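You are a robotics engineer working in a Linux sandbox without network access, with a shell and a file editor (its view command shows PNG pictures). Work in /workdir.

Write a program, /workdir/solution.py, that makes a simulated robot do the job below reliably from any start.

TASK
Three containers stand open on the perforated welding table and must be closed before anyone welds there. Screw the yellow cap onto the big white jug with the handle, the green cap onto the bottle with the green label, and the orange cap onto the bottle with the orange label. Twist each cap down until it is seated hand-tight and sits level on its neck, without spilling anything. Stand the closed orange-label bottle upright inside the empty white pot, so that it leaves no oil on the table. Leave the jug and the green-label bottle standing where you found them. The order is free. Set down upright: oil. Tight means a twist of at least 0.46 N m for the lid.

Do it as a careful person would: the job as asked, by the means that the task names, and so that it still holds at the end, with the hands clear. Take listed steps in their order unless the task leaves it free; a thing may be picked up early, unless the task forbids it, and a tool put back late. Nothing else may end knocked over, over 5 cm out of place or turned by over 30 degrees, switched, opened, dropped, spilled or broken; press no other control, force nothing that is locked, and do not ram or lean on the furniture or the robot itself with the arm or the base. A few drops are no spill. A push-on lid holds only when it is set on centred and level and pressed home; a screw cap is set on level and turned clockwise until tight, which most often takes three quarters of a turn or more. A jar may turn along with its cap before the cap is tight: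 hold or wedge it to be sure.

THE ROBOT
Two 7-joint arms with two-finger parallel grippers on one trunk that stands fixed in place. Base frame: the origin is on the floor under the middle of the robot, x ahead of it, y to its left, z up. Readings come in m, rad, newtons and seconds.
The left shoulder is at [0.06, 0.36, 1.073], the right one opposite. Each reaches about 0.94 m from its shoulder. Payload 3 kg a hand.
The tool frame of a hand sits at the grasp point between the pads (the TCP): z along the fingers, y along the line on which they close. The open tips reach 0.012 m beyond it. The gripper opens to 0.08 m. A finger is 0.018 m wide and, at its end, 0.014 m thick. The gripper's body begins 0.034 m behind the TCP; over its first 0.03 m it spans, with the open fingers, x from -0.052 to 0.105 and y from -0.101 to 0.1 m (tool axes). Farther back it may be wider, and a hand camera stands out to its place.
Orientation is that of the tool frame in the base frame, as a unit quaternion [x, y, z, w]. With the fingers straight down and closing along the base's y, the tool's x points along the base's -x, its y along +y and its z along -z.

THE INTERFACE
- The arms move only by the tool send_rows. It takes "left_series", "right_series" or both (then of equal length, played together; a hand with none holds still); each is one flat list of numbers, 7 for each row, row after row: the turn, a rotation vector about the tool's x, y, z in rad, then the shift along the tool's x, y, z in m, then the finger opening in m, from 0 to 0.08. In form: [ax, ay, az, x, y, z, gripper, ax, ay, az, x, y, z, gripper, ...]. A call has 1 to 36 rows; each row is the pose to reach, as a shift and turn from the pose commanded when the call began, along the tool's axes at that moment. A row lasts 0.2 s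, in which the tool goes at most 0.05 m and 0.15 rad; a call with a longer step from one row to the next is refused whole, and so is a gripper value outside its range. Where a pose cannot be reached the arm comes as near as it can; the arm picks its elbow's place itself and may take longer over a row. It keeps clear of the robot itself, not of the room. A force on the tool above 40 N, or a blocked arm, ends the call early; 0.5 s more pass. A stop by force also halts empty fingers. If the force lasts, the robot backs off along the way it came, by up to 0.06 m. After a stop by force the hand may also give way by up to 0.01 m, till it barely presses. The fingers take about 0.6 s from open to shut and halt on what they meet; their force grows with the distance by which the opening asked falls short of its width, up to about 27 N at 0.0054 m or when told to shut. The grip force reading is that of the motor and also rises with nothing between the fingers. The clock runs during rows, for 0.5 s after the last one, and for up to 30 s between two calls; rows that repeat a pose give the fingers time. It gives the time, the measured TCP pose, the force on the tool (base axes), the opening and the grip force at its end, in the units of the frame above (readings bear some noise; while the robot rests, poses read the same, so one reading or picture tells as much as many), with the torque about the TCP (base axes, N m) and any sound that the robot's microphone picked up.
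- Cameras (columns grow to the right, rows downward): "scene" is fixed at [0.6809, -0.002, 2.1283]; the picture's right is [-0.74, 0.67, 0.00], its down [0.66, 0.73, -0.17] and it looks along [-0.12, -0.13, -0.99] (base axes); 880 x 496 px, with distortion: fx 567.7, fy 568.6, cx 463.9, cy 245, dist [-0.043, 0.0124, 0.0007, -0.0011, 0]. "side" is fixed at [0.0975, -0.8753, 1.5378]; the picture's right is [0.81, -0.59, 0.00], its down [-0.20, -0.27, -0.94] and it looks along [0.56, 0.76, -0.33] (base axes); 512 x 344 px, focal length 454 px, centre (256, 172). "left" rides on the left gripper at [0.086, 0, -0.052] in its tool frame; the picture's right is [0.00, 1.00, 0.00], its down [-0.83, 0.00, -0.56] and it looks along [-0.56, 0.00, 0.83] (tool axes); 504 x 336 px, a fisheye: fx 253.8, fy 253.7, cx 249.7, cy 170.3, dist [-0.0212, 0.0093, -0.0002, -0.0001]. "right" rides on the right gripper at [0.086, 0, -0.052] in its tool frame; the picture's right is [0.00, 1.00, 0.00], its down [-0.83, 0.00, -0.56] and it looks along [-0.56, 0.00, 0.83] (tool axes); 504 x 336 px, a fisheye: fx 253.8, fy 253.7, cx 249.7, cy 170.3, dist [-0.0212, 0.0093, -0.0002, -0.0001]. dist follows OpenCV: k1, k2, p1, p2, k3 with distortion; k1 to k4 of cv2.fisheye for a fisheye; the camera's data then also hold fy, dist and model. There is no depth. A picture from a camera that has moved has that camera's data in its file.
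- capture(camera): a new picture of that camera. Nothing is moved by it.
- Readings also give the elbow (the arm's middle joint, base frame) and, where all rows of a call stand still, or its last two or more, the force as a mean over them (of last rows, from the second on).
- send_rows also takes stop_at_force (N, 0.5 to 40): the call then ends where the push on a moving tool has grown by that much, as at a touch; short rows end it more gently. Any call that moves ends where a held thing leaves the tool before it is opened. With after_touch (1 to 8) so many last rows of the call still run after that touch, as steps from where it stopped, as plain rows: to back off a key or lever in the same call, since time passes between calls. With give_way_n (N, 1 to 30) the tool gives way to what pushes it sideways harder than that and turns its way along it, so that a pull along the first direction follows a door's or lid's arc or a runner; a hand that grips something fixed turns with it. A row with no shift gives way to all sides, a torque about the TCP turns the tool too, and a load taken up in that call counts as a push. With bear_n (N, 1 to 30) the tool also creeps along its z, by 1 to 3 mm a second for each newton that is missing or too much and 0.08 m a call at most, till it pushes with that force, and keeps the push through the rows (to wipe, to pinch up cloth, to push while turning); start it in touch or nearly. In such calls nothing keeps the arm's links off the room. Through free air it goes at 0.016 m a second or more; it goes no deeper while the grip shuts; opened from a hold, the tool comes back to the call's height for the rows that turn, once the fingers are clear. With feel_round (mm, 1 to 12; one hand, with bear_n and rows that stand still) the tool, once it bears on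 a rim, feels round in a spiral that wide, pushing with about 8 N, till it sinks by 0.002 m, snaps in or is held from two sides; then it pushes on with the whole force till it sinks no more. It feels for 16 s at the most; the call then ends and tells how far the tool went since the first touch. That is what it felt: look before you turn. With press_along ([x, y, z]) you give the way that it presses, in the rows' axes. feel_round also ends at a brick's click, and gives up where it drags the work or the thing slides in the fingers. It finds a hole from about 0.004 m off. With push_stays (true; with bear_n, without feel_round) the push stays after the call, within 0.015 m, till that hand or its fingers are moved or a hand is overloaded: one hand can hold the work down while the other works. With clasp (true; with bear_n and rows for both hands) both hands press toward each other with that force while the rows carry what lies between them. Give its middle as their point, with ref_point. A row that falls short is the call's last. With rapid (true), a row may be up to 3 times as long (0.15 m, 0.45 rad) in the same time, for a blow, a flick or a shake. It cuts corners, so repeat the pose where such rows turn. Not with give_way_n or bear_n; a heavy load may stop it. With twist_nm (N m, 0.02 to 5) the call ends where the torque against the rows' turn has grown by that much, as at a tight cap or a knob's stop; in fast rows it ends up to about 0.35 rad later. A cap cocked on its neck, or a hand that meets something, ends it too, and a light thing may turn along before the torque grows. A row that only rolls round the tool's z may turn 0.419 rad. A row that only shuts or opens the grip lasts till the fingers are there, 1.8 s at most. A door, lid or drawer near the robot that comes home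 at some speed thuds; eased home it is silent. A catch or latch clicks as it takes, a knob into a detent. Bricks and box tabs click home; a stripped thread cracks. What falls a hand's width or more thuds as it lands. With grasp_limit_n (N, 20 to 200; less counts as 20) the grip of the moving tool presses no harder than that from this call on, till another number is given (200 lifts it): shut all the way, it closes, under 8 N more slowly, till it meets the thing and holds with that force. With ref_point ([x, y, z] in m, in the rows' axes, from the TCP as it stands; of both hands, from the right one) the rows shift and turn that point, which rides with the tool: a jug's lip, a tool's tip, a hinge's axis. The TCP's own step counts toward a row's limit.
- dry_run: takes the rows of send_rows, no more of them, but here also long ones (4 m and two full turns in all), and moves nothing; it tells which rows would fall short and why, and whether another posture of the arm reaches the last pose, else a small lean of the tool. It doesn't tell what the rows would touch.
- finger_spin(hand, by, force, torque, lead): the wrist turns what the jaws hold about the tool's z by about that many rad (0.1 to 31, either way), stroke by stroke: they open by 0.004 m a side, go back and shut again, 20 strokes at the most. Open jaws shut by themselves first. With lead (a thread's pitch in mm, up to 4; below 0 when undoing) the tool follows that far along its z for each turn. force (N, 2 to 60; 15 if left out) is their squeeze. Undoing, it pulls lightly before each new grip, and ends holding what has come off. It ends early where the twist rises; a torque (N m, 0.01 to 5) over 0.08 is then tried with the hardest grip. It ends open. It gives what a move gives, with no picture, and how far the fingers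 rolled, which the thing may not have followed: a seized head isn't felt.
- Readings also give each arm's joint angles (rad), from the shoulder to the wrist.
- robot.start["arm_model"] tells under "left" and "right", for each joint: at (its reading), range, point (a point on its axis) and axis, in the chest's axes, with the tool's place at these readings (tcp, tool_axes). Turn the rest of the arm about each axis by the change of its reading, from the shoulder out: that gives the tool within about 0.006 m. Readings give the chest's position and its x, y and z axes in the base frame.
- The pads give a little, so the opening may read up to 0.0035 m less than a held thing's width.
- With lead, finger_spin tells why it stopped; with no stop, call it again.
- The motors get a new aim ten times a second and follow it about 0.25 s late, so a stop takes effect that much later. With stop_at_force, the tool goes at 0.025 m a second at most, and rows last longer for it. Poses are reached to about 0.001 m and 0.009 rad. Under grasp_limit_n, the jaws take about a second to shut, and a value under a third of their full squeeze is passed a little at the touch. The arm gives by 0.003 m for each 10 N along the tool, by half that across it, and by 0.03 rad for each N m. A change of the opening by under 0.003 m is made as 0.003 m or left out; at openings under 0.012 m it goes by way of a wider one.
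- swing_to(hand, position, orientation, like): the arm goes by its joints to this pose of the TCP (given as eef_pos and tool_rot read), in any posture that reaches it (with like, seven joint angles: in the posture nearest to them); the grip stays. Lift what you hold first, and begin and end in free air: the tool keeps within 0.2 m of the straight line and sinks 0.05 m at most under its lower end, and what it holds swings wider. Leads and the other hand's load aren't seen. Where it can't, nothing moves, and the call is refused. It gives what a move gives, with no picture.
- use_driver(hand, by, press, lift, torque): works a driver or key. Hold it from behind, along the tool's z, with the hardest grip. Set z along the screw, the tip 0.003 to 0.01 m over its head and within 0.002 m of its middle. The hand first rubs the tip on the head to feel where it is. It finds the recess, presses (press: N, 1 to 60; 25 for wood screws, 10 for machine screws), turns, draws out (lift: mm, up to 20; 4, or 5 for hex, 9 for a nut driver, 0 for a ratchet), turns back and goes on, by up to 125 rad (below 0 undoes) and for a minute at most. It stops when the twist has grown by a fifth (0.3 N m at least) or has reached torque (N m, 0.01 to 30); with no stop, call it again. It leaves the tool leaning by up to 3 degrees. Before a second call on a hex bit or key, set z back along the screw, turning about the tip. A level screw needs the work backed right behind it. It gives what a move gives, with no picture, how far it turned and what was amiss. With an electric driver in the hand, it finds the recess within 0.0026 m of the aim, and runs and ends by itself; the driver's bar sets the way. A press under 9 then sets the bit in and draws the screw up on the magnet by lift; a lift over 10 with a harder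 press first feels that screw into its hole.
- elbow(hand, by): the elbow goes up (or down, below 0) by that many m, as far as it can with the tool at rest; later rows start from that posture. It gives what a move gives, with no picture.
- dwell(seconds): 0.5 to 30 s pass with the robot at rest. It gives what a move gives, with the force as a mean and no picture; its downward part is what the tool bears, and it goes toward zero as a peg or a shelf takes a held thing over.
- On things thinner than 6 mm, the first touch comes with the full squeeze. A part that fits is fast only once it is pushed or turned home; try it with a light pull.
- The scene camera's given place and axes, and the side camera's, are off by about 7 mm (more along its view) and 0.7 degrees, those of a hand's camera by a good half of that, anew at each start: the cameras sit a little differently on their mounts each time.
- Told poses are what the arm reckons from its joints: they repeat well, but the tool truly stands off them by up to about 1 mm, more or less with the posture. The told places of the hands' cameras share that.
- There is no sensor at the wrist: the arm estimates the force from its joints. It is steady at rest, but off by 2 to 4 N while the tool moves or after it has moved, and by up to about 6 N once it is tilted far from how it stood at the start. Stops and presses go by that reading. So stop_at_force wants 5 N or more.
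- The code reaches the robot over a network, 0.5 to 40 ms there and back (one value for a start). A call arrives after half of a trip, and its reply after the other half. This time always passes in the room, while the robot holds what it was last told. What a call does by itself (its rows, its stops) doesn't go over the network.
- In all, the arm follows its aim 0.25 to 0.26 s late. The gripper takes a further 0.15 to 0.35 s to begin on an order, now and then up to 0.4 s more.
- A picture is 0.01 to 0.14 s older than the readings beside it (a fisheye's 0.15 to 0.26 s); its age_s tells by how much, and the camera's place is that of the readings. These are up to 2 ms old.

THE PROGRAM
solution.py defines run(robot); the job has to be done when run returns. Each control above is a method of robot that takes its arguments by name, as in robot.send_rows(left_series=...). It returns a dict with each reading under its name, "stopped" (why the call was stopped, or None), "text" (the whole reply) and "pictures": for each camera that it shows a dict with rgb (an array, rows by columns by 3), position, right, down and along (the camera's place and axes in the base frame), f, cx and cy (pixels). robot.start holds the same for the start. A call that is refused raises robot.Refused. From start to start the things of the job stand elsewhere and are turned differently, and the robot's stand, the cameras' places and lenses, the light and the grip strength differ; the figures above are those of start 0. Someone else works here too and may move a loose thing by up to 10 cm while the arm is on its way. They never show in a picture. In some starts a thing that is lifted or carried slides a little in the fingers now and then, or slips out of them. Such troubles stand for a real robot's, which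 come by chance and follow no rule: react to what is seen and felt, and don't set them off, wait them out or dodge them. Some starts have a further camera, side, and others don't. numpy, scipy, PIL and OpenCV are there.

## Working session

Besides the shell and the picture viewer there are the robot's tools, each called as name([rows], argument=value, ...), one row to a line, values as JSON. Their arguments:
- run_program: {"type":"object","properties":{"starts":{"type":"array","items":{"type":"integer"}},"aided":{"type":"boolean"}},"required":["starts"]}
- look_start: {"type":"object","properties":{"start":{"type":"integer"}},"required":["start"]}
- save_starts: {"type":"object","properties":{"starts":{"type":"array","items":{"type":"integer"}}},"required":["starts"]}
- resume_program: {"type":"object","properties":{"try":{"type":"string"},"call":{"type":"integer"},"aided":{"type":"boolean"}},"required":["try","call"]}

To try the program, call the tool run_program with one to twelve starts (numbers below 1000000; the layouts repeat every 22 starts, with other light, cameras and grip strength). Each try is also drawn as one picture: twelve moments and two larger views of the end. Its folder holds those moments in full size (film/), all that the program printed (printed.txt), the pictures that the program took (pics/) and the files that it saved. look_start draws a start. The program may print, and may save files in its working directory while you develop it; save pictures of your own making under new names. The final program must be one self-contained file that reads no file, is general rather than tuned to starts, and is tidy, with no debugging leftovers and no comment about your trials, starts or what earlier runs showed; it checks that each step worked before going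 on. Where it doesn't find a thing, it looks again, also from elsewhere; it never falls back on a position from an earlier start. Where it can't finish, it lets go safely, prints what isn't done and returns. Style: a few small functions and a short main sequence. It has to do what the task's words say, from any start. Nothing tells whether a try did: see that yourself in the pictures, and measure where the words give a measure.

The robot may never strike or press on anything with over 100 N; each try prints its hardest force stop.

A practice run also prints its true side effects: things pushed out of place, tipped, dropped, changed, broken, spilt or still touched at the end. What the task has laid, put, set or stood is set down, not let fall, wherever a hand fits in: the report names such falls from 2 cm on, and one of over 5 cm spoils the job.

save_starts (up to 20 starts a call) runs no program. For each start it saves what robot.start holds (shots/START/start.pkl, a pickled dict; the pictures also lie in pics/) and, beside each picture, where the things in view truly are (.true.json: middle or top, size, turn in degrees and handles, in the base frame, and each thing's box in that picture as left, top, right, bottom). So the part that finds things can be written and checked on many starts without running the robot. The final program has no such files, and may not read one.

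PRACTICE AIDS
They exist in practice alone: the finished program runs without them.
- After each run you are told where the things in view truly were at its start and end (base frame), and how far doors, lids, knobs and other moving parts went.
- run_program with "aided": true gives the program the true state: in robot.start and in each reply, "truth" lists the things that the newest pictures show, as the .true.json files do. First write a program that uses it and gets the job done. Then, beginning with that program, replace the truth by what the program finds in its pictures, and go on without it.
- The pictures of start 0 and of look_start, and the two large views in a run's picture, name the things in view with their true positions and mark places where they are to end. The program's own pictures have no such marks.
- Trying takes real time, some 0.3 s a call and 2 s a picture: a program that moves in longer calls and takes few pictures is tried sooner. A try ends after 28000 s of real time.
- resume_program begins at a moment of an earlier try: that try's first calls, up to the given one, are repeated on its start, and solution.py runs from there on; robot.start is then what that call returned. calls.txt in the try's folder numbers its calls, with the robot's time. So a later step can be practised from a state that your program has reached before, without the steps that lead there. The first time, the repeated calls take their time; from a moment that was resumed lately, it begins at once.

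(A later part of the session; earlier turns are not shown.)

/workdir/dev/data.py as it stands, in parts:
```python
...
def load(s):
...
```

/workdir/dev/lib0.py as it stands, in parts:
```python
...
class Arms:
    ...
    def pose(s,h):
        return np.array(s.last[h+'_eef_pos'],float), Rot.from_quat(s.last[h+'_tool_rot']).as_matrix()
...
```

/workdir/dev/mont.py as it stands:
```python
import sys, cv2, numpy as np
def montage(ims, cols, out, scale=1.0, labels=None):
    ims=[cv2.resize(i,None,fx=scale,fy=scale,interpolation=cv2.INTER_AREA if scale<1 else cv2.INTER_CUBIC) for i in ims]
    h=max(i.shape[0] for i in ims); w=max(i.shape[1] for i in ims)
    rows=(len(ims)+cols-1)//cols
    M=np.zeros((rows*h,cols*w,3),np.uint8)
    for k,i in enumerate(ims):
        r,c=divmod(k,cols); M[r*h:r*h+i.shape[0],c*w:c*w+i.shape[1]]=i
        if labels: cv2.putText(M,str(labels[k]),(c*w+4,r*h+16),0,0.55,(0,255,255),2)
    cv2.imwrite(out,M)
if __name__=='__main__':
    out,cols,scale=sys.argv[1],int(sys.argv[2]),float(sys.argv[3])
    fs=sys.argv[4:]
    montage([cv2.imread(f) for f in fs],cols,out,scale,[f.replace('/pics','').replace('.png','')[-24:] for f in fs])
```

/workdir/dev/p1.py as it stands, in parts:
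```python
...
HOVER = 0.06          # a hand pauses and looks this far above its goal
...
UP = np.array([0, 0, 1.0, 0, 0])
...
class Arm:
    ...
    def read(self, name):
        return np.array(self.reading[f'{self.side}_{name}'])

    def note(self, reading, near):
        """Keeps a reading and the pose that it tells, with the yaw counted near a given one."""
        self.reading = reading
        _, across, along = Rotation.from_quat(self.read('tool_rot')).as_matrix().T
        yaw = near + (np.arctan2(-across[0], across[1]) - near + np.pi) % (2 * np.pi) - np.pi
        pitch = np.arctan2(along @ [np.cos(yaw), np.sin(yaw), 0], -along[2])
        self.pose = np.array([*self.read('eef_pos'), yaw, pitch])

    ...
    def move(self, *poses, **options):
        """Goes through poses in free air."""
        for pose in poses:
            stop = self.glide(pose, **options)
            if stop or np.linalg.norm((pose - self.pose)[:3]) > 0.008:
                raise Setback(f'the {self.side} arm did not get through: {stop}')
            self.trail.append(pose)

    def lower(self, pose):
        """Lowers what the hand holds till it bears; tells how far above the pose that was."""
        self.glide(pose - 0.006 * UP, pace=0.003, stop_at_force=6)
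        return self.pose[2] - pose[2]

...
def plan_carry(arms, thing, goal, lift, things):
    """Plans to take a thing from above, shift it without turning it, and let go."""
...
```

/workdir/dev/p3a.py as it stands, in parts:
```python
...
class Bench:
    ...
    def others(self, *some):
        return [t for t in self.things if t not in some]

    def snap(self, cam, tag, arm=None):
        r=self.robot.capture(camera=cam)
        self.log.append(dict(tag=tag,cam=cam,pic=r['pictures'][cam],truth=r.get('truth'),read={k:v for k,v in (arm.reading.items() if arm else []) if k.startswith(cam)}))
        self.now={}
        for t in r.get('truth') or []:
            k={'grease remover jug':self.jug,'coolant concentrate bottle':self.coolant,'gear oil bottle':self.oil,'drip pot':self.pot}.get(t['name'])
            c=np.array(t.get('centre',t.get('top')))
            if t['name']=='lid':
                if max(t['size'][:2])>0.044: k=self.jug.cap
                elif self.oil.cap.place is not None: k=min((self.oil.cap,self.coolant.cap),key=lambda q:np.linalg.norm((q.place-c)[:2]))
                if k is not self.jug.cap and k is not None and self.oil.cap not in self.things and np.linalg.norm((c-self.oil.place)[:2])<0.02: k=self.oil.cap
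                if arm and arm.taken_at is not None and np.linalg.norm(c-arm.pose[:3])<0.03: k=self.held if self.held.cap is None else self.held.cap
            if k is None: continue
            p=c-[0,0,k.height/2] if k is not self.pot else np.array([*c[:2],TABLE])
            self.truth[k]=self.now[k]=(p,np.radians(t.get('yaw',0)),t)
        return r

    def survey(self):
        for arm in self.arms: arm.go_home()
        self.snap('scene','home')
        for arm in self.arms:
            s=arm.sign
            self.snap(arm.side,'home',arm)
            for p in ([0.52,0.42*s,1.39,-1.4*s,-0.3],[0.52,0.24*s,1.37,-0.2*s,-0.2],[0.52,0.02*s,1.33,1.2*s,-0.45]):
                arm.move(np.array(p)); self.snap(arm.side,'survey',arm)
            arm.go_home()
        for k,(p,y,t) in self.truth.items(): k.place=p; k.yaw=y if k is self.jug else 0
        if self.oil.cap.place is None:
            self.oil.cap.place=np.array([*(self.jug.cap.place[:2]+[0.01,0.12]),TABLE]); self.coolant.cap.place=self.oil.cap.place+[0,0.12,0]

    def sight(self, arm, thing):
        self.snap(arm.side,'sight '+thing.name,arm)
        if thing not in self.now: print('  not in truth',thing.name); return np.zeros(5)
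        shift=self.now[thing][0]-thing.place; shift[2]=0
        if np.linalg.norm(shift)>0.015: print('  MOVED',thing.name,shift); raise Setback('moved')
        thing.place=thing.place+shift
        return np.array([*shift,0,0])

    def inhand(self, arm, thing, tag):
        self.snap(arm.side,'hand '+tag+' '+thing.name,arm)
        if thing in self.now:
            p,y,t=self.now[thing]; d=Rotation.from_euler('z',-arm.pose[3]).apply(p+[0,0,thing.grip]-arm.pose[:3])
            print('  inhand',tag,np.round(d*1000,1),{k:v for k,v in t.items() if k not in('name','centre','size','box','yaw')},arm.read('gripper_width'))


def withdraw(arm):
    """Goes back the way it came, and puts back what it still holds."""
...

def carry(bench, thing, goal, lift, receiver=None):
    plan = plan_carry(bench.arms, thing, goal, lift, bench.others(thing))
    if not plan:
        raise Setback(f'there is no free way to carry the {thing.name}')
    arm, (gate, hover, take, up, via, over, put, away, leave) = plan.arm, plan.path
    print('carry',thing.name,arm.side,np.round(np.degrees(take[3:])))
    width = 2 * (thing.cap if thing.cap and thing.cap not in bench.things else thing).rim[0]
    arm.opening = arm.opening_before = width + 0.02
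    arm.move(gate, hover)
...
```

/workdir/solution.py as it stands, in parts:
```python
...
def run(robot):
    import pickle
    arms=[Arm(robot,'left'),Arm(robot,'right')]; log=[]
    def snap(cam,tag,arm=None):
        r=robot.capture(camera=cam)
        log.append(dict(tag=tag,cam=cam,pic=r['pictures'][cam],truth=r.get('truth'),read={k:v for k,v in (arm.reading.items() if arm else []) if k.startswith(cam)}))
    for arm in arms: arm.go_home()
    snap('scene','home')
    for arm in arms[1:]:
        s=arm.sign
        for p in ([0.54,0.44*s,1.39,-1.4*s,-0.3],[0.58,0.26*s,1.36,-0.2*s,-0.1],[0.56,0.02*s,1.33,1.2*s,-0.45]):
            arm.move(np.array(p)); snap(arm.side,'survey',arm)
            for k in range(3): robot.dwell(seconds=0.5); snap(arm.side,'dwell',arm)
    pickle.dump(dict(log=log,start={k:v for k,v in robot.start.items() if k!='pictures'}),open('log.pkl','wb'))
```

```bash
cd /workdir/dev; python3 - <<'E'
s=open('p3a.py').read()
s=s.replace("        r=self.robot.capture(camera=cam)\n","        if arm: arm.note(self.robot.dwell(seconds=0.5),arm.pose[3])\n        r=self.robot.capture(camera=cam)\n")
s=s.replace("([0.52,0.42*s,1.39,-1.4*s,-0.3],[0.52,0.24*s,1.37,-0.2*s,-0.2],[0.52,0.02*s,1.33,1.2*s,-0.45])","([0.54,0.44*s,1.39,-1.4*s,-0.3],[0.58,0.26*s,1.36,-0.2*s,-0.1],[0.56,0.02*s,1.33,1.2*s,-0.45])")
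s=s[:s.index('def carry(')]+'''
def visit(bench, thing, goal, receiver):
    plan = plan_carry(bench.arms, thing, goal, HOVER, bench.others(thing))
    if not plan:
        print('no plan',thing.name); return
    arm, (gate, hover, take, up, via, over, put, away, leave) = plan.arm, plan.path
    width = 2 * thing.rim[0]
    arm.opening = arm.opening_before = width + 0.02
    try:
        arm.move(gate, hover)
        shift = bench.sight(arm, thing)
        take = take + shift
        arm.move(take + 0.028 * UP)
        arm.move(take, stop_at_force=8)
        arm.take(width)
        arm.taken_at = take; bench.held=thing
        bench.inhand(arm,thing,'taken')
        arm.move(up + shift)
        arm.move(via, over); bench.inhand(arm,thing,'over')
    except Setback as e: print('SETBACK',e); bench.snap(arm.side,'setback',arm)
    withdraw(arm)

def run(robot):
    import pickle,traceback
    bench=Bench(robot)
    try:
        bench.survey()
        for v in bench.vessels:
            visit(bench,v.cap,v.place+[0,0,v.height+0.0064-v.cap.height],v)
    except Exception:
        print(traceback.format_exc()[-700:])
    pickle.dump(dict(log=bench.log,start={k:v for k,v in robot.start.items() if k!='pictures'}),open('log.pkl','wb'))
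'''
s=s.replace("{k:v for k,v in t.items() if k not in('name','centre','size','box','yaw')},","t.get('tilt'),")
open('e15.py','w').write(s)
E
cat p1.py e15.py > ../solution.py
```

```text
(no output)
```

run_program(starts=[44,45,46,47,48,49,50,51,52,53,54], aided=true)

```text
start 44: the program ran to its end; ended at 134 s after 100 calls; force stops 0; side effects: none; picture: runs/023_start44/film.png
truly, at the start (base frame, m): grease remover jug middle [0.629, -0.417, 1.074], turned 46.0 degrees; coolant concentrate bottle middle [0.649, -0.023, 1.039], turned -102.0 degrees; gear oil bottle middle [0.766, -0.036, 1.029], turned -153.0 degrees; drip pot top [0.667, 0.196, 0.944], turned -113.0 degrees
truly, at the end (base frame, m): grease remover jug middle [0.629, -0.417, 1.074], turned 46.0 degrees; coolant concentrate bottle middle [0.649, -0.023, 1.039], turned -102.0 degrees; gear oil bottle middle [0.766, -0.036, 1.029], turned -153.0 degrees; drip pot top [0.667, 0.196, 0.944], turned -113.0 degrees
  inhand taken [-0.2 -0.4  0.2] 0 0.0471
  inhand over [-0.3 -1.3  0.5] 0 0.0471
  inhand taken [ 0.  -0.1  0.3] 0 0.0368
  inhand over [ 0.2 -1.1  0.6] 0 0.0368
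  inhand taken [-0.2  0.1  0.3] 0 0.0369
  inhand over [-0.7 -0.1  0.7] 0 0.0369

start 45: the program ran to its end; ended at 106 s after 77 calls; force stops 0; side effects: none; picture: runs/023_start45/film.png
truly, at the start (base frame, m): grease remover jug middle [0.681, -0.285, 1.074], turned 16.0 degrees; coolant concentrate bottle middle [0.584, 0.218, 1.039], turned 167.0 degrees; gear oil bottle middle [0.732, -0.076, 1.029], turned 69.0 degrees; drip pot top [0.73, 0.286, 0.944], turned -8.0 degrees
truly, at the end (base frame, m): grease remover jug middle [0.681, -0.285, 1.074], turned 16.0 degrees; coolant concentrate bottle middle [0.584, 0.218, 1.039], turned 167.0 degrees; gear oil bottle middle [0.732, -0.076, 1.029], turned 69.0 degrees; drip pot top [0.73, 0.286, 0.944], turned -8.0 degrees
no plan yellow cap
  inhand taken [ 0.5 -0.2 -0.1] 0 0.0364
  inhand over [0.5 0.7 0. ] 0 0.0364
  inhand taken [ 0.  -0.5  0.6] 0 0.0367
  inhand over [-0.2  0.2  1.2] 0 0.0366

start 46: the program ran to its end; ended at 127 s after 100 calls; force stops 0; side effects: none; picture: runs/023_start46/film.png
truly, at the start (base frame, m): grease remover jug middle [0.604, -0.509, 1.074], turned -176.0 degrees; coolant concentrate bottle middle [0.648, -0.05, 1.039], turned 144.0 degrees; gear oil bottle middle [0.715, -0.214, 1.029], turned -180.0 degrees; drip pot top [0.622, 0.135, 0.944], turned 173.0 degrees
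truly, at the end (base frame, m): grease remover jug middle [0.604, -0.509, 1.074], turned -176.0 degrees; coolant concentrate bottle middle [0.648, -0.05, 1.039], turned 144.0 degrees; gear oil bottle middle [0.715, -0.214, 1.029], turned -180.0 degrees; drip pot top [0.622, 0.135, 0.944], turned 173.0 degrees
  inhand taken [-0.2 -0.3  0.5] 0 0.0465
  inhand over [-0.7 -0.4  0.4] 0 0.0465
  inhand taken [-0.5 -0.7  0.3] 0 0.0366
  inhand over [-0.5 -1.5 -0.2] 0 0.0366
  inhand taken [-0.5 -1.3  0.1] 0 0.0363
  inhand over [-0.3 -1.   0.3] 0 0.0363

start 47: the program ran to its end; ended at 138 s after 101 calls; force stops 0; side effects: none; picture: runs/023_start47/film.png
truly, at the start (base frame, m): grease remover jug middle [0.551, -0.526, 1.074], turned -159.0 degrees; coolant concentrate bottle middle [0.715, 0.039, 1.039], turned -14.0 degrees; gear oil bottle middle [0.608, -0.081, 1.029], turned -165.0 degrees; drip pot top [0.495, 0.138, 0.944], turned 138.0 degrees; drip pot middle [0.495, 0.138, 0.975], turned 138.0 degrees; lid middle [0.5, 0.0, 0.948], turned -90.0 degrees
truly, at the end (base frame, m): grease remover jug middle [0.551, -0.526, 1.074], turned -159.0 degrees; coolant concentrate bottle middle [0.715, 0.039, 1.039], turned -14.0 degrees; gear oil bottle middle [0.608, -0.081, 1.029], turned -165.0 degrees; drip pot top [0.495, 0.138, 0.944], turned 138.0 degrees
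  inhand taken [0.1 0.1 0.4] 0 0.047
  inhand over [0.3 0.4 0.4] 0 0.047
  inhand taken [ 0.6  0.6 -0.5] 0 0.0367
  inhand over [ 0.3  0.2 -0.6] 0 0.0367
  inhand taken [ 0.1 -0.2 -0.2] 0 0.0369
  inhand over [ 0.9 -0.2 -0.3] 1 0.0369

start 48: the program ran to its end; ended at 135 s after 102 calls; force stops 1, the hardest at 40 N; side effects: none; picture: runs/023_start48/film.png
truly, at the start (base frame, m): grease remover jug middle [0.552, -0.434, 1.074], turned -33.0 degrees; coolant concentrate bottle middle [0.693, 0.038, 1.039], turned 101.0 degrees; gear oil bottle middle [0.654, -0.135, 1.029], turned 179.0 degrees; drip pot top [0.536, 0.189, 0.944], turned -174.0 degrees
truly, at the end (base frame, m): grease remover jug middle [0.552, -0.434, 1.074], turned -33.0 degrees; coolant concentrate bottle middle [0.693, 0.038, 1.039], turned 101.0 degrees; gear oil bottle middle [0.654, -0.135, 1.029], turned 179.0 degrees; drip pot top [0.536, 0.189, 0.944], turned -174.0 degrees
  inhand taken [0.1 0.2 0.9] 0 0.0464
  inhand over [0.2 0.3 0.2] 0 0.0462
  inhand taken [0.  0.  0.6] 0 0.0367
  inhand over [-0.3  0.4  0.1] 0 0.0367
  not in truth green cap

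start 49: the program ran to its end; ended at 135 s after 101 calls; force stops 0; side effects: none; picture: runs/023_start49/film.png
truly, at the start (base frame, m): grease remover jug middle [0.575, -0.492, 1.074], turned -125.0 degrees; coolant concentrate bottle middle [0.592, -0.013, 1.039], turned -157.0 degrees; gear oil bottle middle [0.715, 0.01, 1.029], turned -168.0 degrees; drip pot top [0.554, 0.264, 0.944], turned 104.0 degrees
truly, at the end (base frame, m): grease remover jug middle [0.575, -0.492, 1.074], turned -125.0 degrees; coolant concentrate bottle middle [0.592, -0.013, 1.039], turned -157.0 degrees; gear oil bottle middle [0.715, 0.01, 1.029], turned -168.0 degrees; drip pot top [0.554, 0.264, 0.944], turned 104.0 degrees
  inhand taken [-0.   0.1  0.2] 0 0.0464
  inhand over [ 0.4 -0.1 -0.1] 0 0.0464
  inhand taken [0.2 0.4 0.8] 0 0.0365
  inhand over [0.2 0.7 0.3] 0 0.0365
  inhand taken [-0.9 -0.4  0.1] 0 0.0369
  inhand over [-0.7 -0.2  0.2] 0 0.0369

start 50: the program ran to its end; ended at 131 s after 101 calls; force stops 0; side effects: none; picture: runs/023_start50/film.png
truly, at the start (base frame, m): grease remover jug middle [0.622, -0.535, 1.074], turned 44.0 degrees; coolant concentrate bottle middle [0.759, 0.069, 1.039], turned 60.0 degrees; gear oil bottle middle [0.727, -0.092, 1.029], turned 13.0 degrees; drip pot top [0.592, 0.219, 0.944], turned 174.0 degrees
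truly, at the end (base frame, m): grease remover jug middle [0.622, -0.535, 1.074], turned 44.0 degrees; coolant concentrate bottle middle [0.759, 0.069, 1.039], turned 60.0 degrees; gear oil bottle middle [0.727, -0.092, 1.029], turned 13.0 degrees; drip pot top [0.592, 0.219, 0.944], turned 174.0 degrees
  inhand taken [0.2 0.1 0.8] 0 0.047
  inhand over [-0.2 -0.6  0.4] 0 0.047
  inhand taken [-0.2 -0.1  0.5] 0 0.0368
  inhand over [ 0.4 -0.   0.8] 0 0.0368
  inhand taken [-0.7  0.2  0.5] 0 0.0368
  inhand over [-0.8  0.4  1. ] 0 0.0368

start 51: the program ran to its end; ended at 125 s after 101 calls; force stops 0; side effects: none; picture: runs/023_start51/film.png
truly, at the start (base frame, m): grease remover jug middle [0.482, -0.512, 1.074], turned -99.0 degrees; coolant concentrate bottle middle [0.44, 0.082, 1.039], turned -1.0 degrees; gear oil bottle middle [0.619, -0.162, 1.029], turned -104.0 degrees; drip pot top [0.454, 0.23, 0.944], turned -18.0 degrees
truly, at the end (base frame, m): grease remover jug middle [0.482, -0.512, 1.074], turned -99.0 degrees; coolant concentrate bottle middle [0.44, 0.082, 1.039], turned -1.0 degrees; gear oil bottle middle [0.619, -0.162, 1.029], turned -104.0 degrees; drip pot top [0.454, 0.23, 0.944], turned -18.0 degrees
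  inhand taken [0.3 0.2 0.5] 0 0.0468
  inhand over [ 0.8 -0.1  0. ] 0 0.0468
  inhand taken [-0.4  0.   0.5] 0 0.0366
  inhand over [-0.1  0.4 -0.1] 0 0.0366
  inhand taken [-0.6  0.7  0.3] 0 0.0366
  inhand over [-0.6  0.4  0.4] 0 0.0366

start 52: the program ran to its end; ended at 134 s after 101 calls; force stops 0; side effects: none; picture: runs/023_start52/film.png
truly, at the start (base frame, m): grease remover jug middle [0.689, -0.389, 1.074], turned 92.0 degrees; coolant concentrate bottle middle [0.733, 0.168, 1.039], turned -34.0 degrees; gear oil bottle middle [0.662, -0.169, 1.029], turned -3.0 degrees; drip pot top [0.584, 0.372, 0.944], turned -99.0 degrees
truly, at the end (base frame, m): grease remover jug middle [0.689, -0.389, 1.074], turned 92.0 degrees; coolant concentrate bottle middle [0.733, 0.168, 1.039], turned -34.0 degrees; gear oil bottle middle [0.662, -0.169, 1.029], turned -3.0 degrees; drip pot top [0.584, 0.372, 0.944], turned -99.0 degrees
  inhand taken [0.2 0.5 0.2] 0 0.0471
  inhand over [0.7 1.1 0.6] 0 0.0471
  inhand taken [ 0.3  0.8 -0.5] 0 0.0369
  inhand over [0.6 0.6 0.1] 0 0.0369
  inhand taken [-0.2 -0.6  0.1] 0 0.0369
  inhand over [-0.4 -0.3  0. ] 0 0.0369

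start 53: the program ran to its end; ended at 138 s after 101 calls; force stops 0; side effects: none; picture: runs/023_start53/film.png
truly, at the start (base frame, m): grease remover jug middle [0.709, -0.525, 1.074], turned -14.0 degrees; coolant concentrate bottle middle [0.753, 0.046, 1.039], turned 52.0 degrees; gear oil bottle middle [0.818, -0.092, 1.029], turned 29.0 degrees; drip pot top [0.686, 0.352, 0.944], turned 139.0 degrees
truly, at the end (base frame, m): grease remover jug middle [0.709, -0.525, 1.074], turned -14.0 degrees; coolant concentrate bottle middle [0.753, 0.046, 1.039], turned 52.0 degrees; gear oil bottle middle [0.818, -0.092, 1.029], turned 29.0 degrees; drip pot top [0.686, 0.352, 0.944], turned 139.0 degrees
  inhand taken [ 0.1 -0.3  0.6] 0 0.0464
  inhand over [-0.  -0.5  0.9] 0 0.0464
  inhand taken [ 0.6 -0.5  0.2] 0 0.0367
  inhand over [0.8 0.2 0.2] 0 0.0367
  inhand taken [0.1 1.4 0.5] 0 0.0367
  inhand over [-0.6  1.3  0.6] 1 0.0367

start 54: the program ran to its end; ended at 97 s after 72 calls; force stops 0; side effects: none; picture: runs/023_start54/film.png
truly, at the start (base frame, m): grease remover jug middle [0.74, -0.508, 1.074], turned 105.0 degrees; coolant concentrate bottle middle [0.647, 0.233, 1.039], turned 167.0 degrees; gear oil bottle middle [0.811, 0.012, 1.029], turned -176.0 degrees; drip pot top [0.811, 0.217, 0.944], turned -89.0 degrees
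truly, at the end (base frame, m): grease remover jug middle [0.74, -0.508, 1.074], turned 105.0 degrees; coolant concentrate bottle middle [0.647, 0.233, 1.039], turned 167.0 degrees; gear oil bottle middle [0.811, 0.012, 1.029], turned -176.0 degrees; drip pot top [0.811, 0.217, 0.944], turned -89.0 degrees
  inhand taken [0.1 0.  0. ] 0 0.0463
  inhand over [-0.8 -0.6 -5. ] 2 0.0461
no plan orange cap
  inhand taken [0.2 0.2 1. ] 0 0.0365
SETBACK the left arm did not get through: stopped in row 7 (left hand): the held thing left the tool; the commanded pose is now the measured one
```

```bash
cd /workdir/dev; python3 - <<'E'
import pickle,cv2
from mont import montage
ims=[];lab=[]
for s,idx in ((54,range(9,16)),(48,range(15,19))):
    D=pickle.load(open(f'/workdir/runs/023_start{s}/log.pkl','rb'))
    for i in idx:
        if i<len(D['log']):
            l=D['log'][i]; ims.append(l['pic']['rgb'][:,:,::-1].copy()); lab.append(f"{s} {i} {l['tag']}")
            print(s,i,l['tag'],[(t['centre'],t.get('tilt')) for t in l['truth'] if t['name']=='lid'],l['read'].get(l['cam']+'_eef_pos'),l['read'].get(l['cam']+'_gripper_width'))
montage(ims,4,'m1.png',0.95,lab)
E
grep -n -i "stop" ../runs/023_start48/calls.txt | head; tail -32 ../runs/023_start48/calls.txt; tail -25 ../runs/023_start54/calls.txt; ls ../runs/023_start54
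```

```text
54 9 sight yellow cap [([0.64, -0.19, 0.951], 0), ([0.65, -0.07, 0.948], 0), ([0.65, 0.05, 0.948], 0)] [0.6403, -0.189, 1.0187] 0.068
54 10 hand taken yellow cap [([0.64, -0.19, 0.951], 0), ([0.65, -0.07, 0.948], 0), ([0.65, 0.05, 0.948], 0)] [0.6399, -0.19, 0.959] 0.0463
54 11 hand over yellow cap [([0.739, -0.508, 1.259], 2)] [0.7399, -0.5076, 1.272] 0.0461
54 12 sight green cap [([0.65, 0.05, 0.948], 0), ([0.65, -0.07, 0.948], 0), ([0.64, -0.201, 0.951], 0)] [0.6498, 0.048, 1.0162] 0.058
54 13 hand taken green cap [([0.65, 0.05, 0.948], 0), ([0.65, -0.07, 0.948], 0), ([0.64, -0.201, 0.951], 0)] [0.6498, 0.0499, 0.9545] 0.0365
54 14 setback [] [0.6492, 0.0507, 1.1799] 0.0
48 15 sight green cap [] [0.5013, 0.05, 1.0151] 0.0581
48 16 hand taken green cap [] [0.4999, 0.0502, 0.9549] 0.0367
48 17 hand over green cap [] [0.6927, 0.0382, 1.2041] 0.0363
71 89.9 s send_rows
72 93.9 s send_rows
73 97.8 s send_rows
74 99.7 s send_rows
75 100.5 s send_rows
76 101.2 s send_rows
77 103.1 s send_rows
78 105.2 s send_rows
79 108.3 s send_rows
80 110.2 s send_rows
81 111.2 s dwell
82 111.2 s capture
83 112.0 s send_rows
84 113.6 s send_rows
85 115.3 s send_rows
86 116.3 s dwell
87 116.3 s capture
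88 118.2 s send_rows
89 119.3 s send_rows
90 120.6 s send_rows
91 121.6 s dwell
92 121.6 s capture
93 122.3 s send_rows
94 123.7 s send_rows
95 124.8 s send_rows
96 126.5 s send_rows
97 128.2 s send_rows
98 129.5 s send_rows
99 130.2 s send_rows
100 130.9 s send_rows
101 132.8 s send_rows
102 135.2 s send_rows
48 61.5 s send_rows
49 62.6 s send_rows
50 63.3 s send_rows
51 64.0 s send_rows
52 66.0 s send_rows
53 68.3 s send_rows
54 73.1 s send_rows
55 75.8 s send_rows
56 76.8 s dwell
57 76.8 s capture
58 77.5 s send_rows
59 79.2 s send_rows
60 80.8 s send_rows
61 81.8 s dwell
62 81.8 s capture
63 83.7 s send_rows
64 84.7 s dwell
65 84.7 s capture
66 86.6 s send_rows
67 88.6 s send_rows
68 89.9 s send_rows
69 90.6 s send_rows
70 91.3 s send_rows
71 94.0 s send_rows
72 96.5 s send_rows
calls.txt
film
film.png
log.pkl
pics
printed.txt
solution.py
```

View /workdir/dev/m1.png

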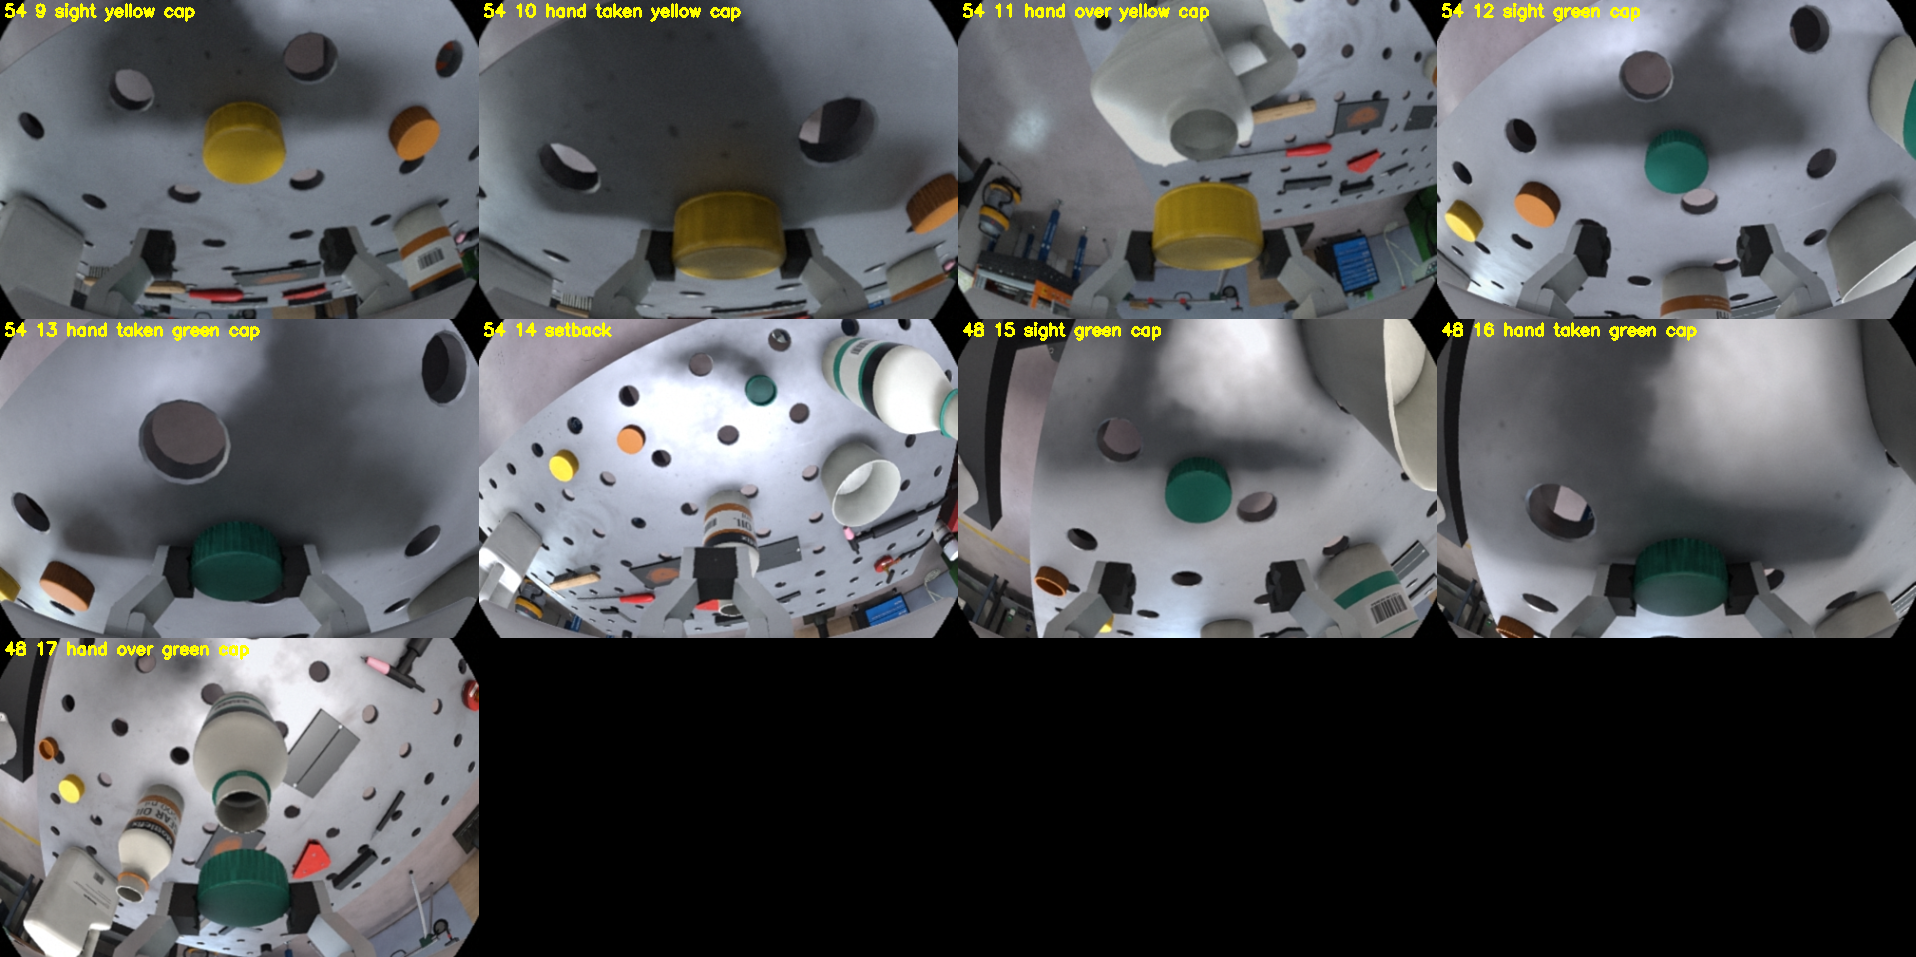

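```bash
cd /workdir/dev; cat > spy.py <<'E'

class Spy:
    def __init__(s,robot): s.r=robot; s.n=0
    def __getattr__(s,k):
        f=getattr(s.r,k)
        if k in('start','Refused'): return f
        def call(**kw):
            r=f(**kw); s.n+=1
            if r.get('stopped') and not ('stop_at_force' in kw and kw['stop_at_force']==6) or 'sound' in r.get('text','').lower():
                side='left' if 'left_series' in kw else 'right'; t=r.get('text',''); i=t.lower().find('sound')
                print('   !',s.n,r.get('time_s'),r.get('stopped'),r.get(side+'_eef_pos'),t[i:i+80] if i>=0 else '')
            return r
        return call
E
sed -i 's/    bench=Bench(robot)/    robot=Spy(robot); bench=Bench(robot)/' e15.py; cat p1.py spy.py e15.py > ../solution.py
```

```text
(no output)
```

run_program(starts=[55,56,57,58,59,60,61,62,63,64,65,48], aided=true)

```text
start 55: the program ran to its end; ended at 131 s after 101 calls; force stops 0; side effects: none; picture: runs/024_start55/film.png
truly, at the start (base frame, m): grease remover jug middle [0.608, -0.332, 1.074], turned 32.0 degrees; coolant concentrate bottle middle [0.498, 0.28, 1.039], turned -106.0 degrees; gear oil bottle middle [0.683, 0.061, 1.029], turned 79.0 degrees; drip pot top [0.657, 0.336, 0.944], turned -143.0 degrees
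truly, at the end (base frame, m): grease remover jug middle [0.608, -0.332, 1.074], turned 32.0 degrees; coolant concentrate bottle middle [0.498, 0.28, 1.039], turned -106.0 degrees; gear oil bottle middle [0.683, 0.061, 1.029], turned 79.0 degrees; drip pot top [0.657, 0.336, 0.944], turned -143.0 degrees
  inhand taken [ 0.   0.  -0.5] 0 0.0468
  inhand over [ 0.2  0.1 -0.6] 0 0.0468
  inhand taken [0.  0.  0.3] 0 0.0369
  inhand over [0.2 0.5 0.1] 0 0.0369
  inhand taken [ 0.2 -0.3 -0. ] 0 0.0366
  inhand over [ 0.5 -0.3 -0.3] 0 0.0366

start 56: the program ran to its end; ended at 137 s after 100 calls; force stops 0; side effects: none; picture: runs/024_start56/film.png
truly, at the start (base frame, m): grease remover jug middle [0.656, -0.465, 1.074], turned -62.0 degrees; coolant concentrate bottle middle [0.796, 0.139, 1.039], turned -87.0 degrees; gear oil bottle middle [0.73, -0.094, 1.029], turned -62.0 degrees; drip pot top [0.603, 0.263, 0.944], turned -91.0 degrees
truly, at the end (base frame, m): grease remover jug middle [0.656, -0.465, 1.074], turned -62.0 degrees; coolant concentrate bottle middle [0.796, 0.139, 1.039], turned -87.0 degrees; gear oil bottle middle [0.73, -0.094, 1.029], turned -62.0 degrees; drip pot top [0.603, 0.263, 0.944], turned -91.0 degrees
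  inhand taken [-0.5  0.8  0.3] 0 0.0469
  inhand over [-0.4  0.5  0.7] 0 0.0469
  inhand taken [-0.2  0.3 -0.2] 0 0.0366
  inhand over [-0.4  0.6 -0.4] 0 0.0366
  inhand taken [-0.4  0.6  0.4] 0 0.0367
  inhand over [-0.4  0.6  0.1] 4 0.0367

start 57: the program ran to its end; ended at 124 s after 98 calls; force stops 0; side effects: jug with cap/cap on the floor; picture: runs/024_start57/film.png
truly, at the start (base frame, m): grease remover jug middle [0.497, -0.372, 1.074], turned -118.0 degrees; coolant concentrate bottle middle [0.714, 0.276, 1.039], turned -84.0 degrees; gear oil bottle middle [0.607, 0.064, 1.029], turned 130.0 degrees; drip pot top [0.52, 0.442, 0.944], turned 67.0 degrees
truly, at the end (base frame, m): grease remover jug middle [0.497, -0.372, 1.074], turned -118.0 degrees; coolant concentrate bottle middle [0.714, 0.276, 1.039], turned -84.0 degrees; gear oil bottle middle [0.607, 0.064, 1.029], turned 130.0 degrees; drip pot top [0.52, 0.442, 0.944], turned 67.0 degrees
  inhand taken [-0.4 -0.2  0.5] 0 0.0472
   ! 40 51.8 stopped in row 3 (right hand): the held thing left the tool; the commanded pose is now the measured one [0.4804, -0.2432, 1.2708] 
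SETBACK the right arm did not get through: stopped in row 3 (right hand): the held thing left the tool; the commanded pose is now the measured one
  inhand taken [ 0.1 -0.3 -0.3] 0 0.0364
  inhand over [-0.1  0.5 -2.8] 0 0.0364
  inhand taken [-0.1  0.1 -0. ] 0 0.0364
  inhand over [0.1 0.3 0.4] 0 0.0364

start 58: the program ran to its end; ended at 128 s after 100 calls; force stops 0; side effects: none; picture: runs/024_start58/film.png
truly, at the start (base frame, m): grease remover jug middle [0.539, -0.535, 1.074], turned 12.0 degrees; coolant concentrate bottle middle [0.618, 0.085, 1.039], turned 128.0 degrees; gear oil bottle middle [0.56, -0.062, 1.029], turned -47.0 degrees; drip pot top [0.607, 0.365, 0.944], turned -57.0 degrees
truly, at the end (base frame, m): grease remover jug middle [0.539, -0.535, 1.074], turned 12.0 degrees; coolant concentrate bottle middle [0.618, 0.085, 1.039], turned 128.0 degrees; gear oil bottle middle [0.56, -0.062, 1.029], turned -47.0 degrees; drip pot top [0.607, 0.365, 0.944], turned -57.0 degrees
  inhand taken [ 0.6 -1.6  0. ] 0 0.047
  inhand over [ 0.7 -1.2  0.3] 0 0.047
  inhand taken [ 0.3 -1.5  1. ] 0 0.0367
  inhand over [ 0.  -1.7  1.5] 0 0.0367
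  inhand taken [ 0.1 -0.  -0.2] 0 0.0367
  inhand over [-0.6 -0.6 -0.7] 0 0.0367

start 59: the program ran to its end; ended at 128 s after 101 calls; force stops 0; side effects: none; picture: runs/024_start59/film.png
truly, at the start (base frame, m): grease remover jug middle [0.637, -0.579, 1.074], turned -32.0 degrees; coolant concentrate bottle middle [0.643, -0.028, 1.039], turned 167.0 degrees; gear oil bottle middle [0.776, -0.019, 1.029], turned 114.0 degrees; drip pot top [0.496, 0.152, 0.944], turned -96.0 degrees; drip pot middle [0.496, 0.152, 0.975], turned -96.0 degrees
truly, at the end (base frame, m): grease remover jug middle [0.637, -0.579, 1.074], turned -32.0 degrees; coolant concentrate bottle middle [0.643, -0.028, 1.039], turned 167.0 degrees; gear oil bottle middle [0.776, -0.019, 1.029], turned 114.0 degrees; drip pot top [0.496, 0.152, 0.944], turned -96.0 degrees
  inhand taken [-0.1  0.1  0. ] 0 0.0469
  inhand over [ 0.  -0.1 -0.2] 0 0.0465
  inhand taken [ 0.8  0.1 -0. ] 0 0.0367
  inhand over [ 0.1  0.2 -0.2] 0 0.0367
  inhand taken [-0.2 -0.1  0.7] 0 0.0367
  inhand over [0.4 0.  0.8] 0 0.0367

start 60: the program ran to its end; ended at 126 s after 100 calls; force stops 0; side effects: none; picture: runs/024_start60/film.png
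truly, at the start (base frame, m): grease remover jug middle [0.576, -0.253, 1.074], turned 8.0 degrees; coolant concentrate bottle middle [0.385, 0.166, 1.039], turned 168.0 degrees; gear oil bottle middle [0.677, -0.095, 1.029], turned -25.0 degrees; drip pot top [0.562, 0.184, 0.944], turned -72.0 degrees; drip pot middle [0.562, 0.184, 0.975], turned -72.0 degrees
truly, at the end (base frame, m): grease remover jug middle [0.576, -0.253, 1.074], turned 8.0 degrees; coolant concentrate bottle middle [0.385, 0.166, 1.039], turned 168.0 degrees; gear oil bottle middle [0.677, -0.095, 1.029], turned -25.0 degrees; drip pot top [0.562, 0.184, 0.944], turned -72.0 degrees
  inhand taken [ 0.  -0.5 -0.2] 0 0.0465
  inhand over [ 0.6 -0.7  0. ] 0 0.0465
  inhand taken [-0.2 -0.1 -0. ] 0 0.0367
  inhand over [-0.3 -0.  -0.2] 0 0.0367
  inhand taken [0.2 0.2 0.2] 0 0.0367
  inhand over [-0.1 -0.7 -0.3] 0 0.0367

start 61: the program ran to its end; ended at 128 s after 100 calls; force stops 0; side effects: none; picture: runs/024_start61/film.png
truly, at the start (base frame, m): grease remover jug middle [0.628, -0.455, 1.074], turned 92.0 degrees; coolant concentrate bottle middle [0.646, 0.143, 1.039], turned 148.0 degrees; gear oil bottle middle [0.651, -0.113, 1.029], turned 46.0 degrees; drip pot top [0.536, 0.322, 0.944], turned 138.0 degrees
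truly, at the end (base frame, m): grease remover jug middle [0.628, -0.455, 1.074], turned 92.0 degrees; coolant concentrate bottle middle [0.646, 0.143, 1.039], turned 148.0 degrees; gear oil bottle middle [0.651, -0.113, 1.029], turned 46.0 degrees; drip pot top [0.536, 0.322, 0.944], turned 138.0 degrees
  inhand taken [-0.7 -0.   1. ] 0 0.0466
  inhand over [-0.4 -0.7  0.4] 0 0.0466
  inhand taken [-0.1 -0.1 -0.2] 0 0.0367
  inhand over [-0.7 -0.2  0.1] 0 0.0367
  inhand taken [ 0.6  0.5 -0. ] 0 0.0367
  inhand over [ 0.4  0.  -0.2] 0 0.0367

start 62: the program ran to its end; ended at 129 s after 101 calls; force stops 0; side effects: none; picture: runs/024_start62/film.png
truly, at the start (base frame, m): grease remover jug middle [0.675, -0.408, 1.074], turned 76.0 degrees; coolant concentrate bottle middle [0.687, 0.082, 1.039], turned -84.0 degrees; gear oil bottle middle [0.671, -0.08, 1.029], turned -10.0 degrees; drip pot top [0.564, 0.384, 0.944], turned 96.0 degrees
truly, at the end (base frame, m): grease remover jug middle [0.675, -0.408, 1.074], turned 76.0 degrees; coolant concentrate bottle middle [0.687, 0.082, 1.039], turned -84.0 degrees; gear oil bottle middle [0.671, -0.08, 1.029], turned -10.0 degrees; drip pot top [0.564, 0.384, 0.944], turned 96.0 degrees
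  inhand taken [ 0.1 -0.2  0.1] 0 0.047
  inhand over [-0.3 -0.4  0.2] 0 0.047
  inhand taken [ 0.5 -0.1  0.4] 0 0.0367
  inhand over [ 0.3 -1.2  0.2] 1 0.0367
  inhand taken [-0.3  0.1  0.1] 0 0.0367
  inhand over [-0.6  0.  -1.7] 1 0.0365

start 63: the program ran to its end; ended at 125 s after 101 calls; force stops 0; side effects: none; picture: runs/024_start63/film.png
truly, at the start (base frame, m): grease remover jug middle [0.59, -0.461, 1.074], turned 109.0 degrees; coolant concentrate bottle middle [0.615, 0.022, 1.039], turned -122.0 degrees; gear oil bottle middle [0.682, -0.114, 1.029], turned -146.0 degrees; drip pot top [0.508, 0.304, 0.944], turned 79.0 degrees; lid middle [0.5, -0.05, 0.948], turned -90.0 degrees
truly, at the end (base frame, m): grease remover jug middle [0.59, -0.461, 1.074], turned 109.0 degrees; coolant concentrate bottle middle [0.615, 0.022, 1.039], turned -122.0 degrees; gear oil bottle middle [0.682, -0.114, 1.029], turned -146.0 degrees; drip pot top [0.508, 0.304, 0.944], turned 79.0 degrees
  inhand taken [-0.1  0.1  0.5] 0 0.0462
  inhand over [0.9 1.  0.6] 0 0.0462
  inhand taken [1.1 0.4 1.1] 0 0.0366
  inhand over [ 0.2  0.6 -2.7] 1 0.0364
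  inhand taken [1.  0.9 0.3] 0 0.0364
  inhand over [ 1.3  0.2 -0.7] 0 0.0362

start 64: the program ran to its end; ended at 132 s after 101 calls; force stops 0; side effects: none; picture: runs/024_start64/film.png
truly, at the start (base frame, m): grease remover jug middle [0.547, -0.377, 1.074], turned 134.0 degrees; coolant concentrate bottle middle [0.43, 0.195, 1.039], turned 104.0 degrees; gear oil bottle middle [0.619, -0.008, 1.029], turned -137.0 degrees; drip pot top [0.49, 0.381, 0.944], turned -124.0 degrees; lid middle [0.44, -0.14, 0.951], turned -90.0 degrees
truly, at the end (base frame, m): grease remover jug middle [0.547, -0.377, 1.074], turned 134.0 degrees; coolant concentrate bottle middle [0.43, 0.195, 1.039], turned 104.0 degrees; gear oil bottle middle [0.619, -0.008, 1.029], turned -137.0 degrees; drip pot top [0.49, 0.381, 0.944], turned -124.0 degrees
  inhand taken [-0.2  0.4  0.4] 0 0.0471
  inhand over [-0.2 -0.2  1. ] 0 0.0471
  inhand taken [-0.4 -0.   0.6] 0 0.0365
  inhand over [-0.8 -0.3 -1. ] 1 0.0365
  inhand taken [ 0.4 -0.1 -0. ] 0 0.0365
  inhand over [-0.   0.1  0. ] 0 0.0365

start 65: the program ran to its end; ended at 131 s after 101 calls; force stops 0; side effects: none; picture: runs/024_start65/film.png
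truly, at the start (base frame, m): grease remover jug middle [0.595, -0.426, 1.074], turned 157.0 degrees; coolant concentrate bottle middle [0.65, 0.039, 1.039], turned -69.0 degrees; gear oil bottle middle [0.685, -0.091, 1.029], turned -157.0 degrees; drip pot top [0.745, 0.269, 0.944], turned 101.0 degrees; lid middle [0.55, 0.05, 0.948], turned -90.0 degrees
truly, at the end (base frame, m): grease remover jug middle [0.595, -0.426, 1.074], turned 157.0 degrees; coolant concentrate bottle middle [0.65, 0.039, 1.039], turned -69.0 degrees; gear oil bottle middle [0.685, -0.091, 1.029], turned -157.0 degrees; drip pot top [0.745, 0.269, 0.944], turned 101.0 degrees
  inhand taken [0.4 0.7 1. ] 0 0.0462
  inhand over [ 0.1 -0.7  0.6] 0 0.0462
  inhand taken [ 0.2  1.  -0.1] 0 0.0365
  inhand over [-0.   0.6  0.2] 0 0.0365
  inhand taken [-0.4  1.1  0.2] 0 0.0365
  inhand over [-0.9  0.9 -0.1] 0 0.0365

start 48: the program ran to its end; ended at 130 s after 100 calls; force stops 0; side effects: none; picture: runs/024_start48/film.png
truly, at the start (base frame, m): grease remover jug middle [0.552, -0.434, 1.074], turned -33.0 degrees; coolant concentrate bottle middle [0.693, 0.038, 1.039], turned 101.0 degrees; gear oil bottle middle [0.654, -0.135, 1.029], turned 179.0 degrees; drip pot top [0.536, 0.189, 0.944], turned -174.0 degrees
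truly, at the end (base frame, m): grease remover jug middle [0.552, -0.434, 1.074], turned -33.0 degrees; coolant concentrate bottle middle [0.693, 0.038, 1.039], turned 101.0 degrees; gear oil bottle middle [0.654, -0.135, 1.029], turned 179.0 degrees; drip pot top [0.536, 0.189, 0.944], turned -174.0 degrees
  inhand taken [-1.   0.1  1. ] 0 0.0464
  inhand over [-0.5 -0.1  0.9] 0 0.0464
  inhand taken [-0.1 -0.2  0.1] 0 0.0367
  inhand over [ 0.5 -0.1  0.6] 0 0.0367
  inhand taken [0.1 0.  0.6] 0 0.0367
  inhand over [ 0.3  0.1 -1.1] 0 0.0363
```

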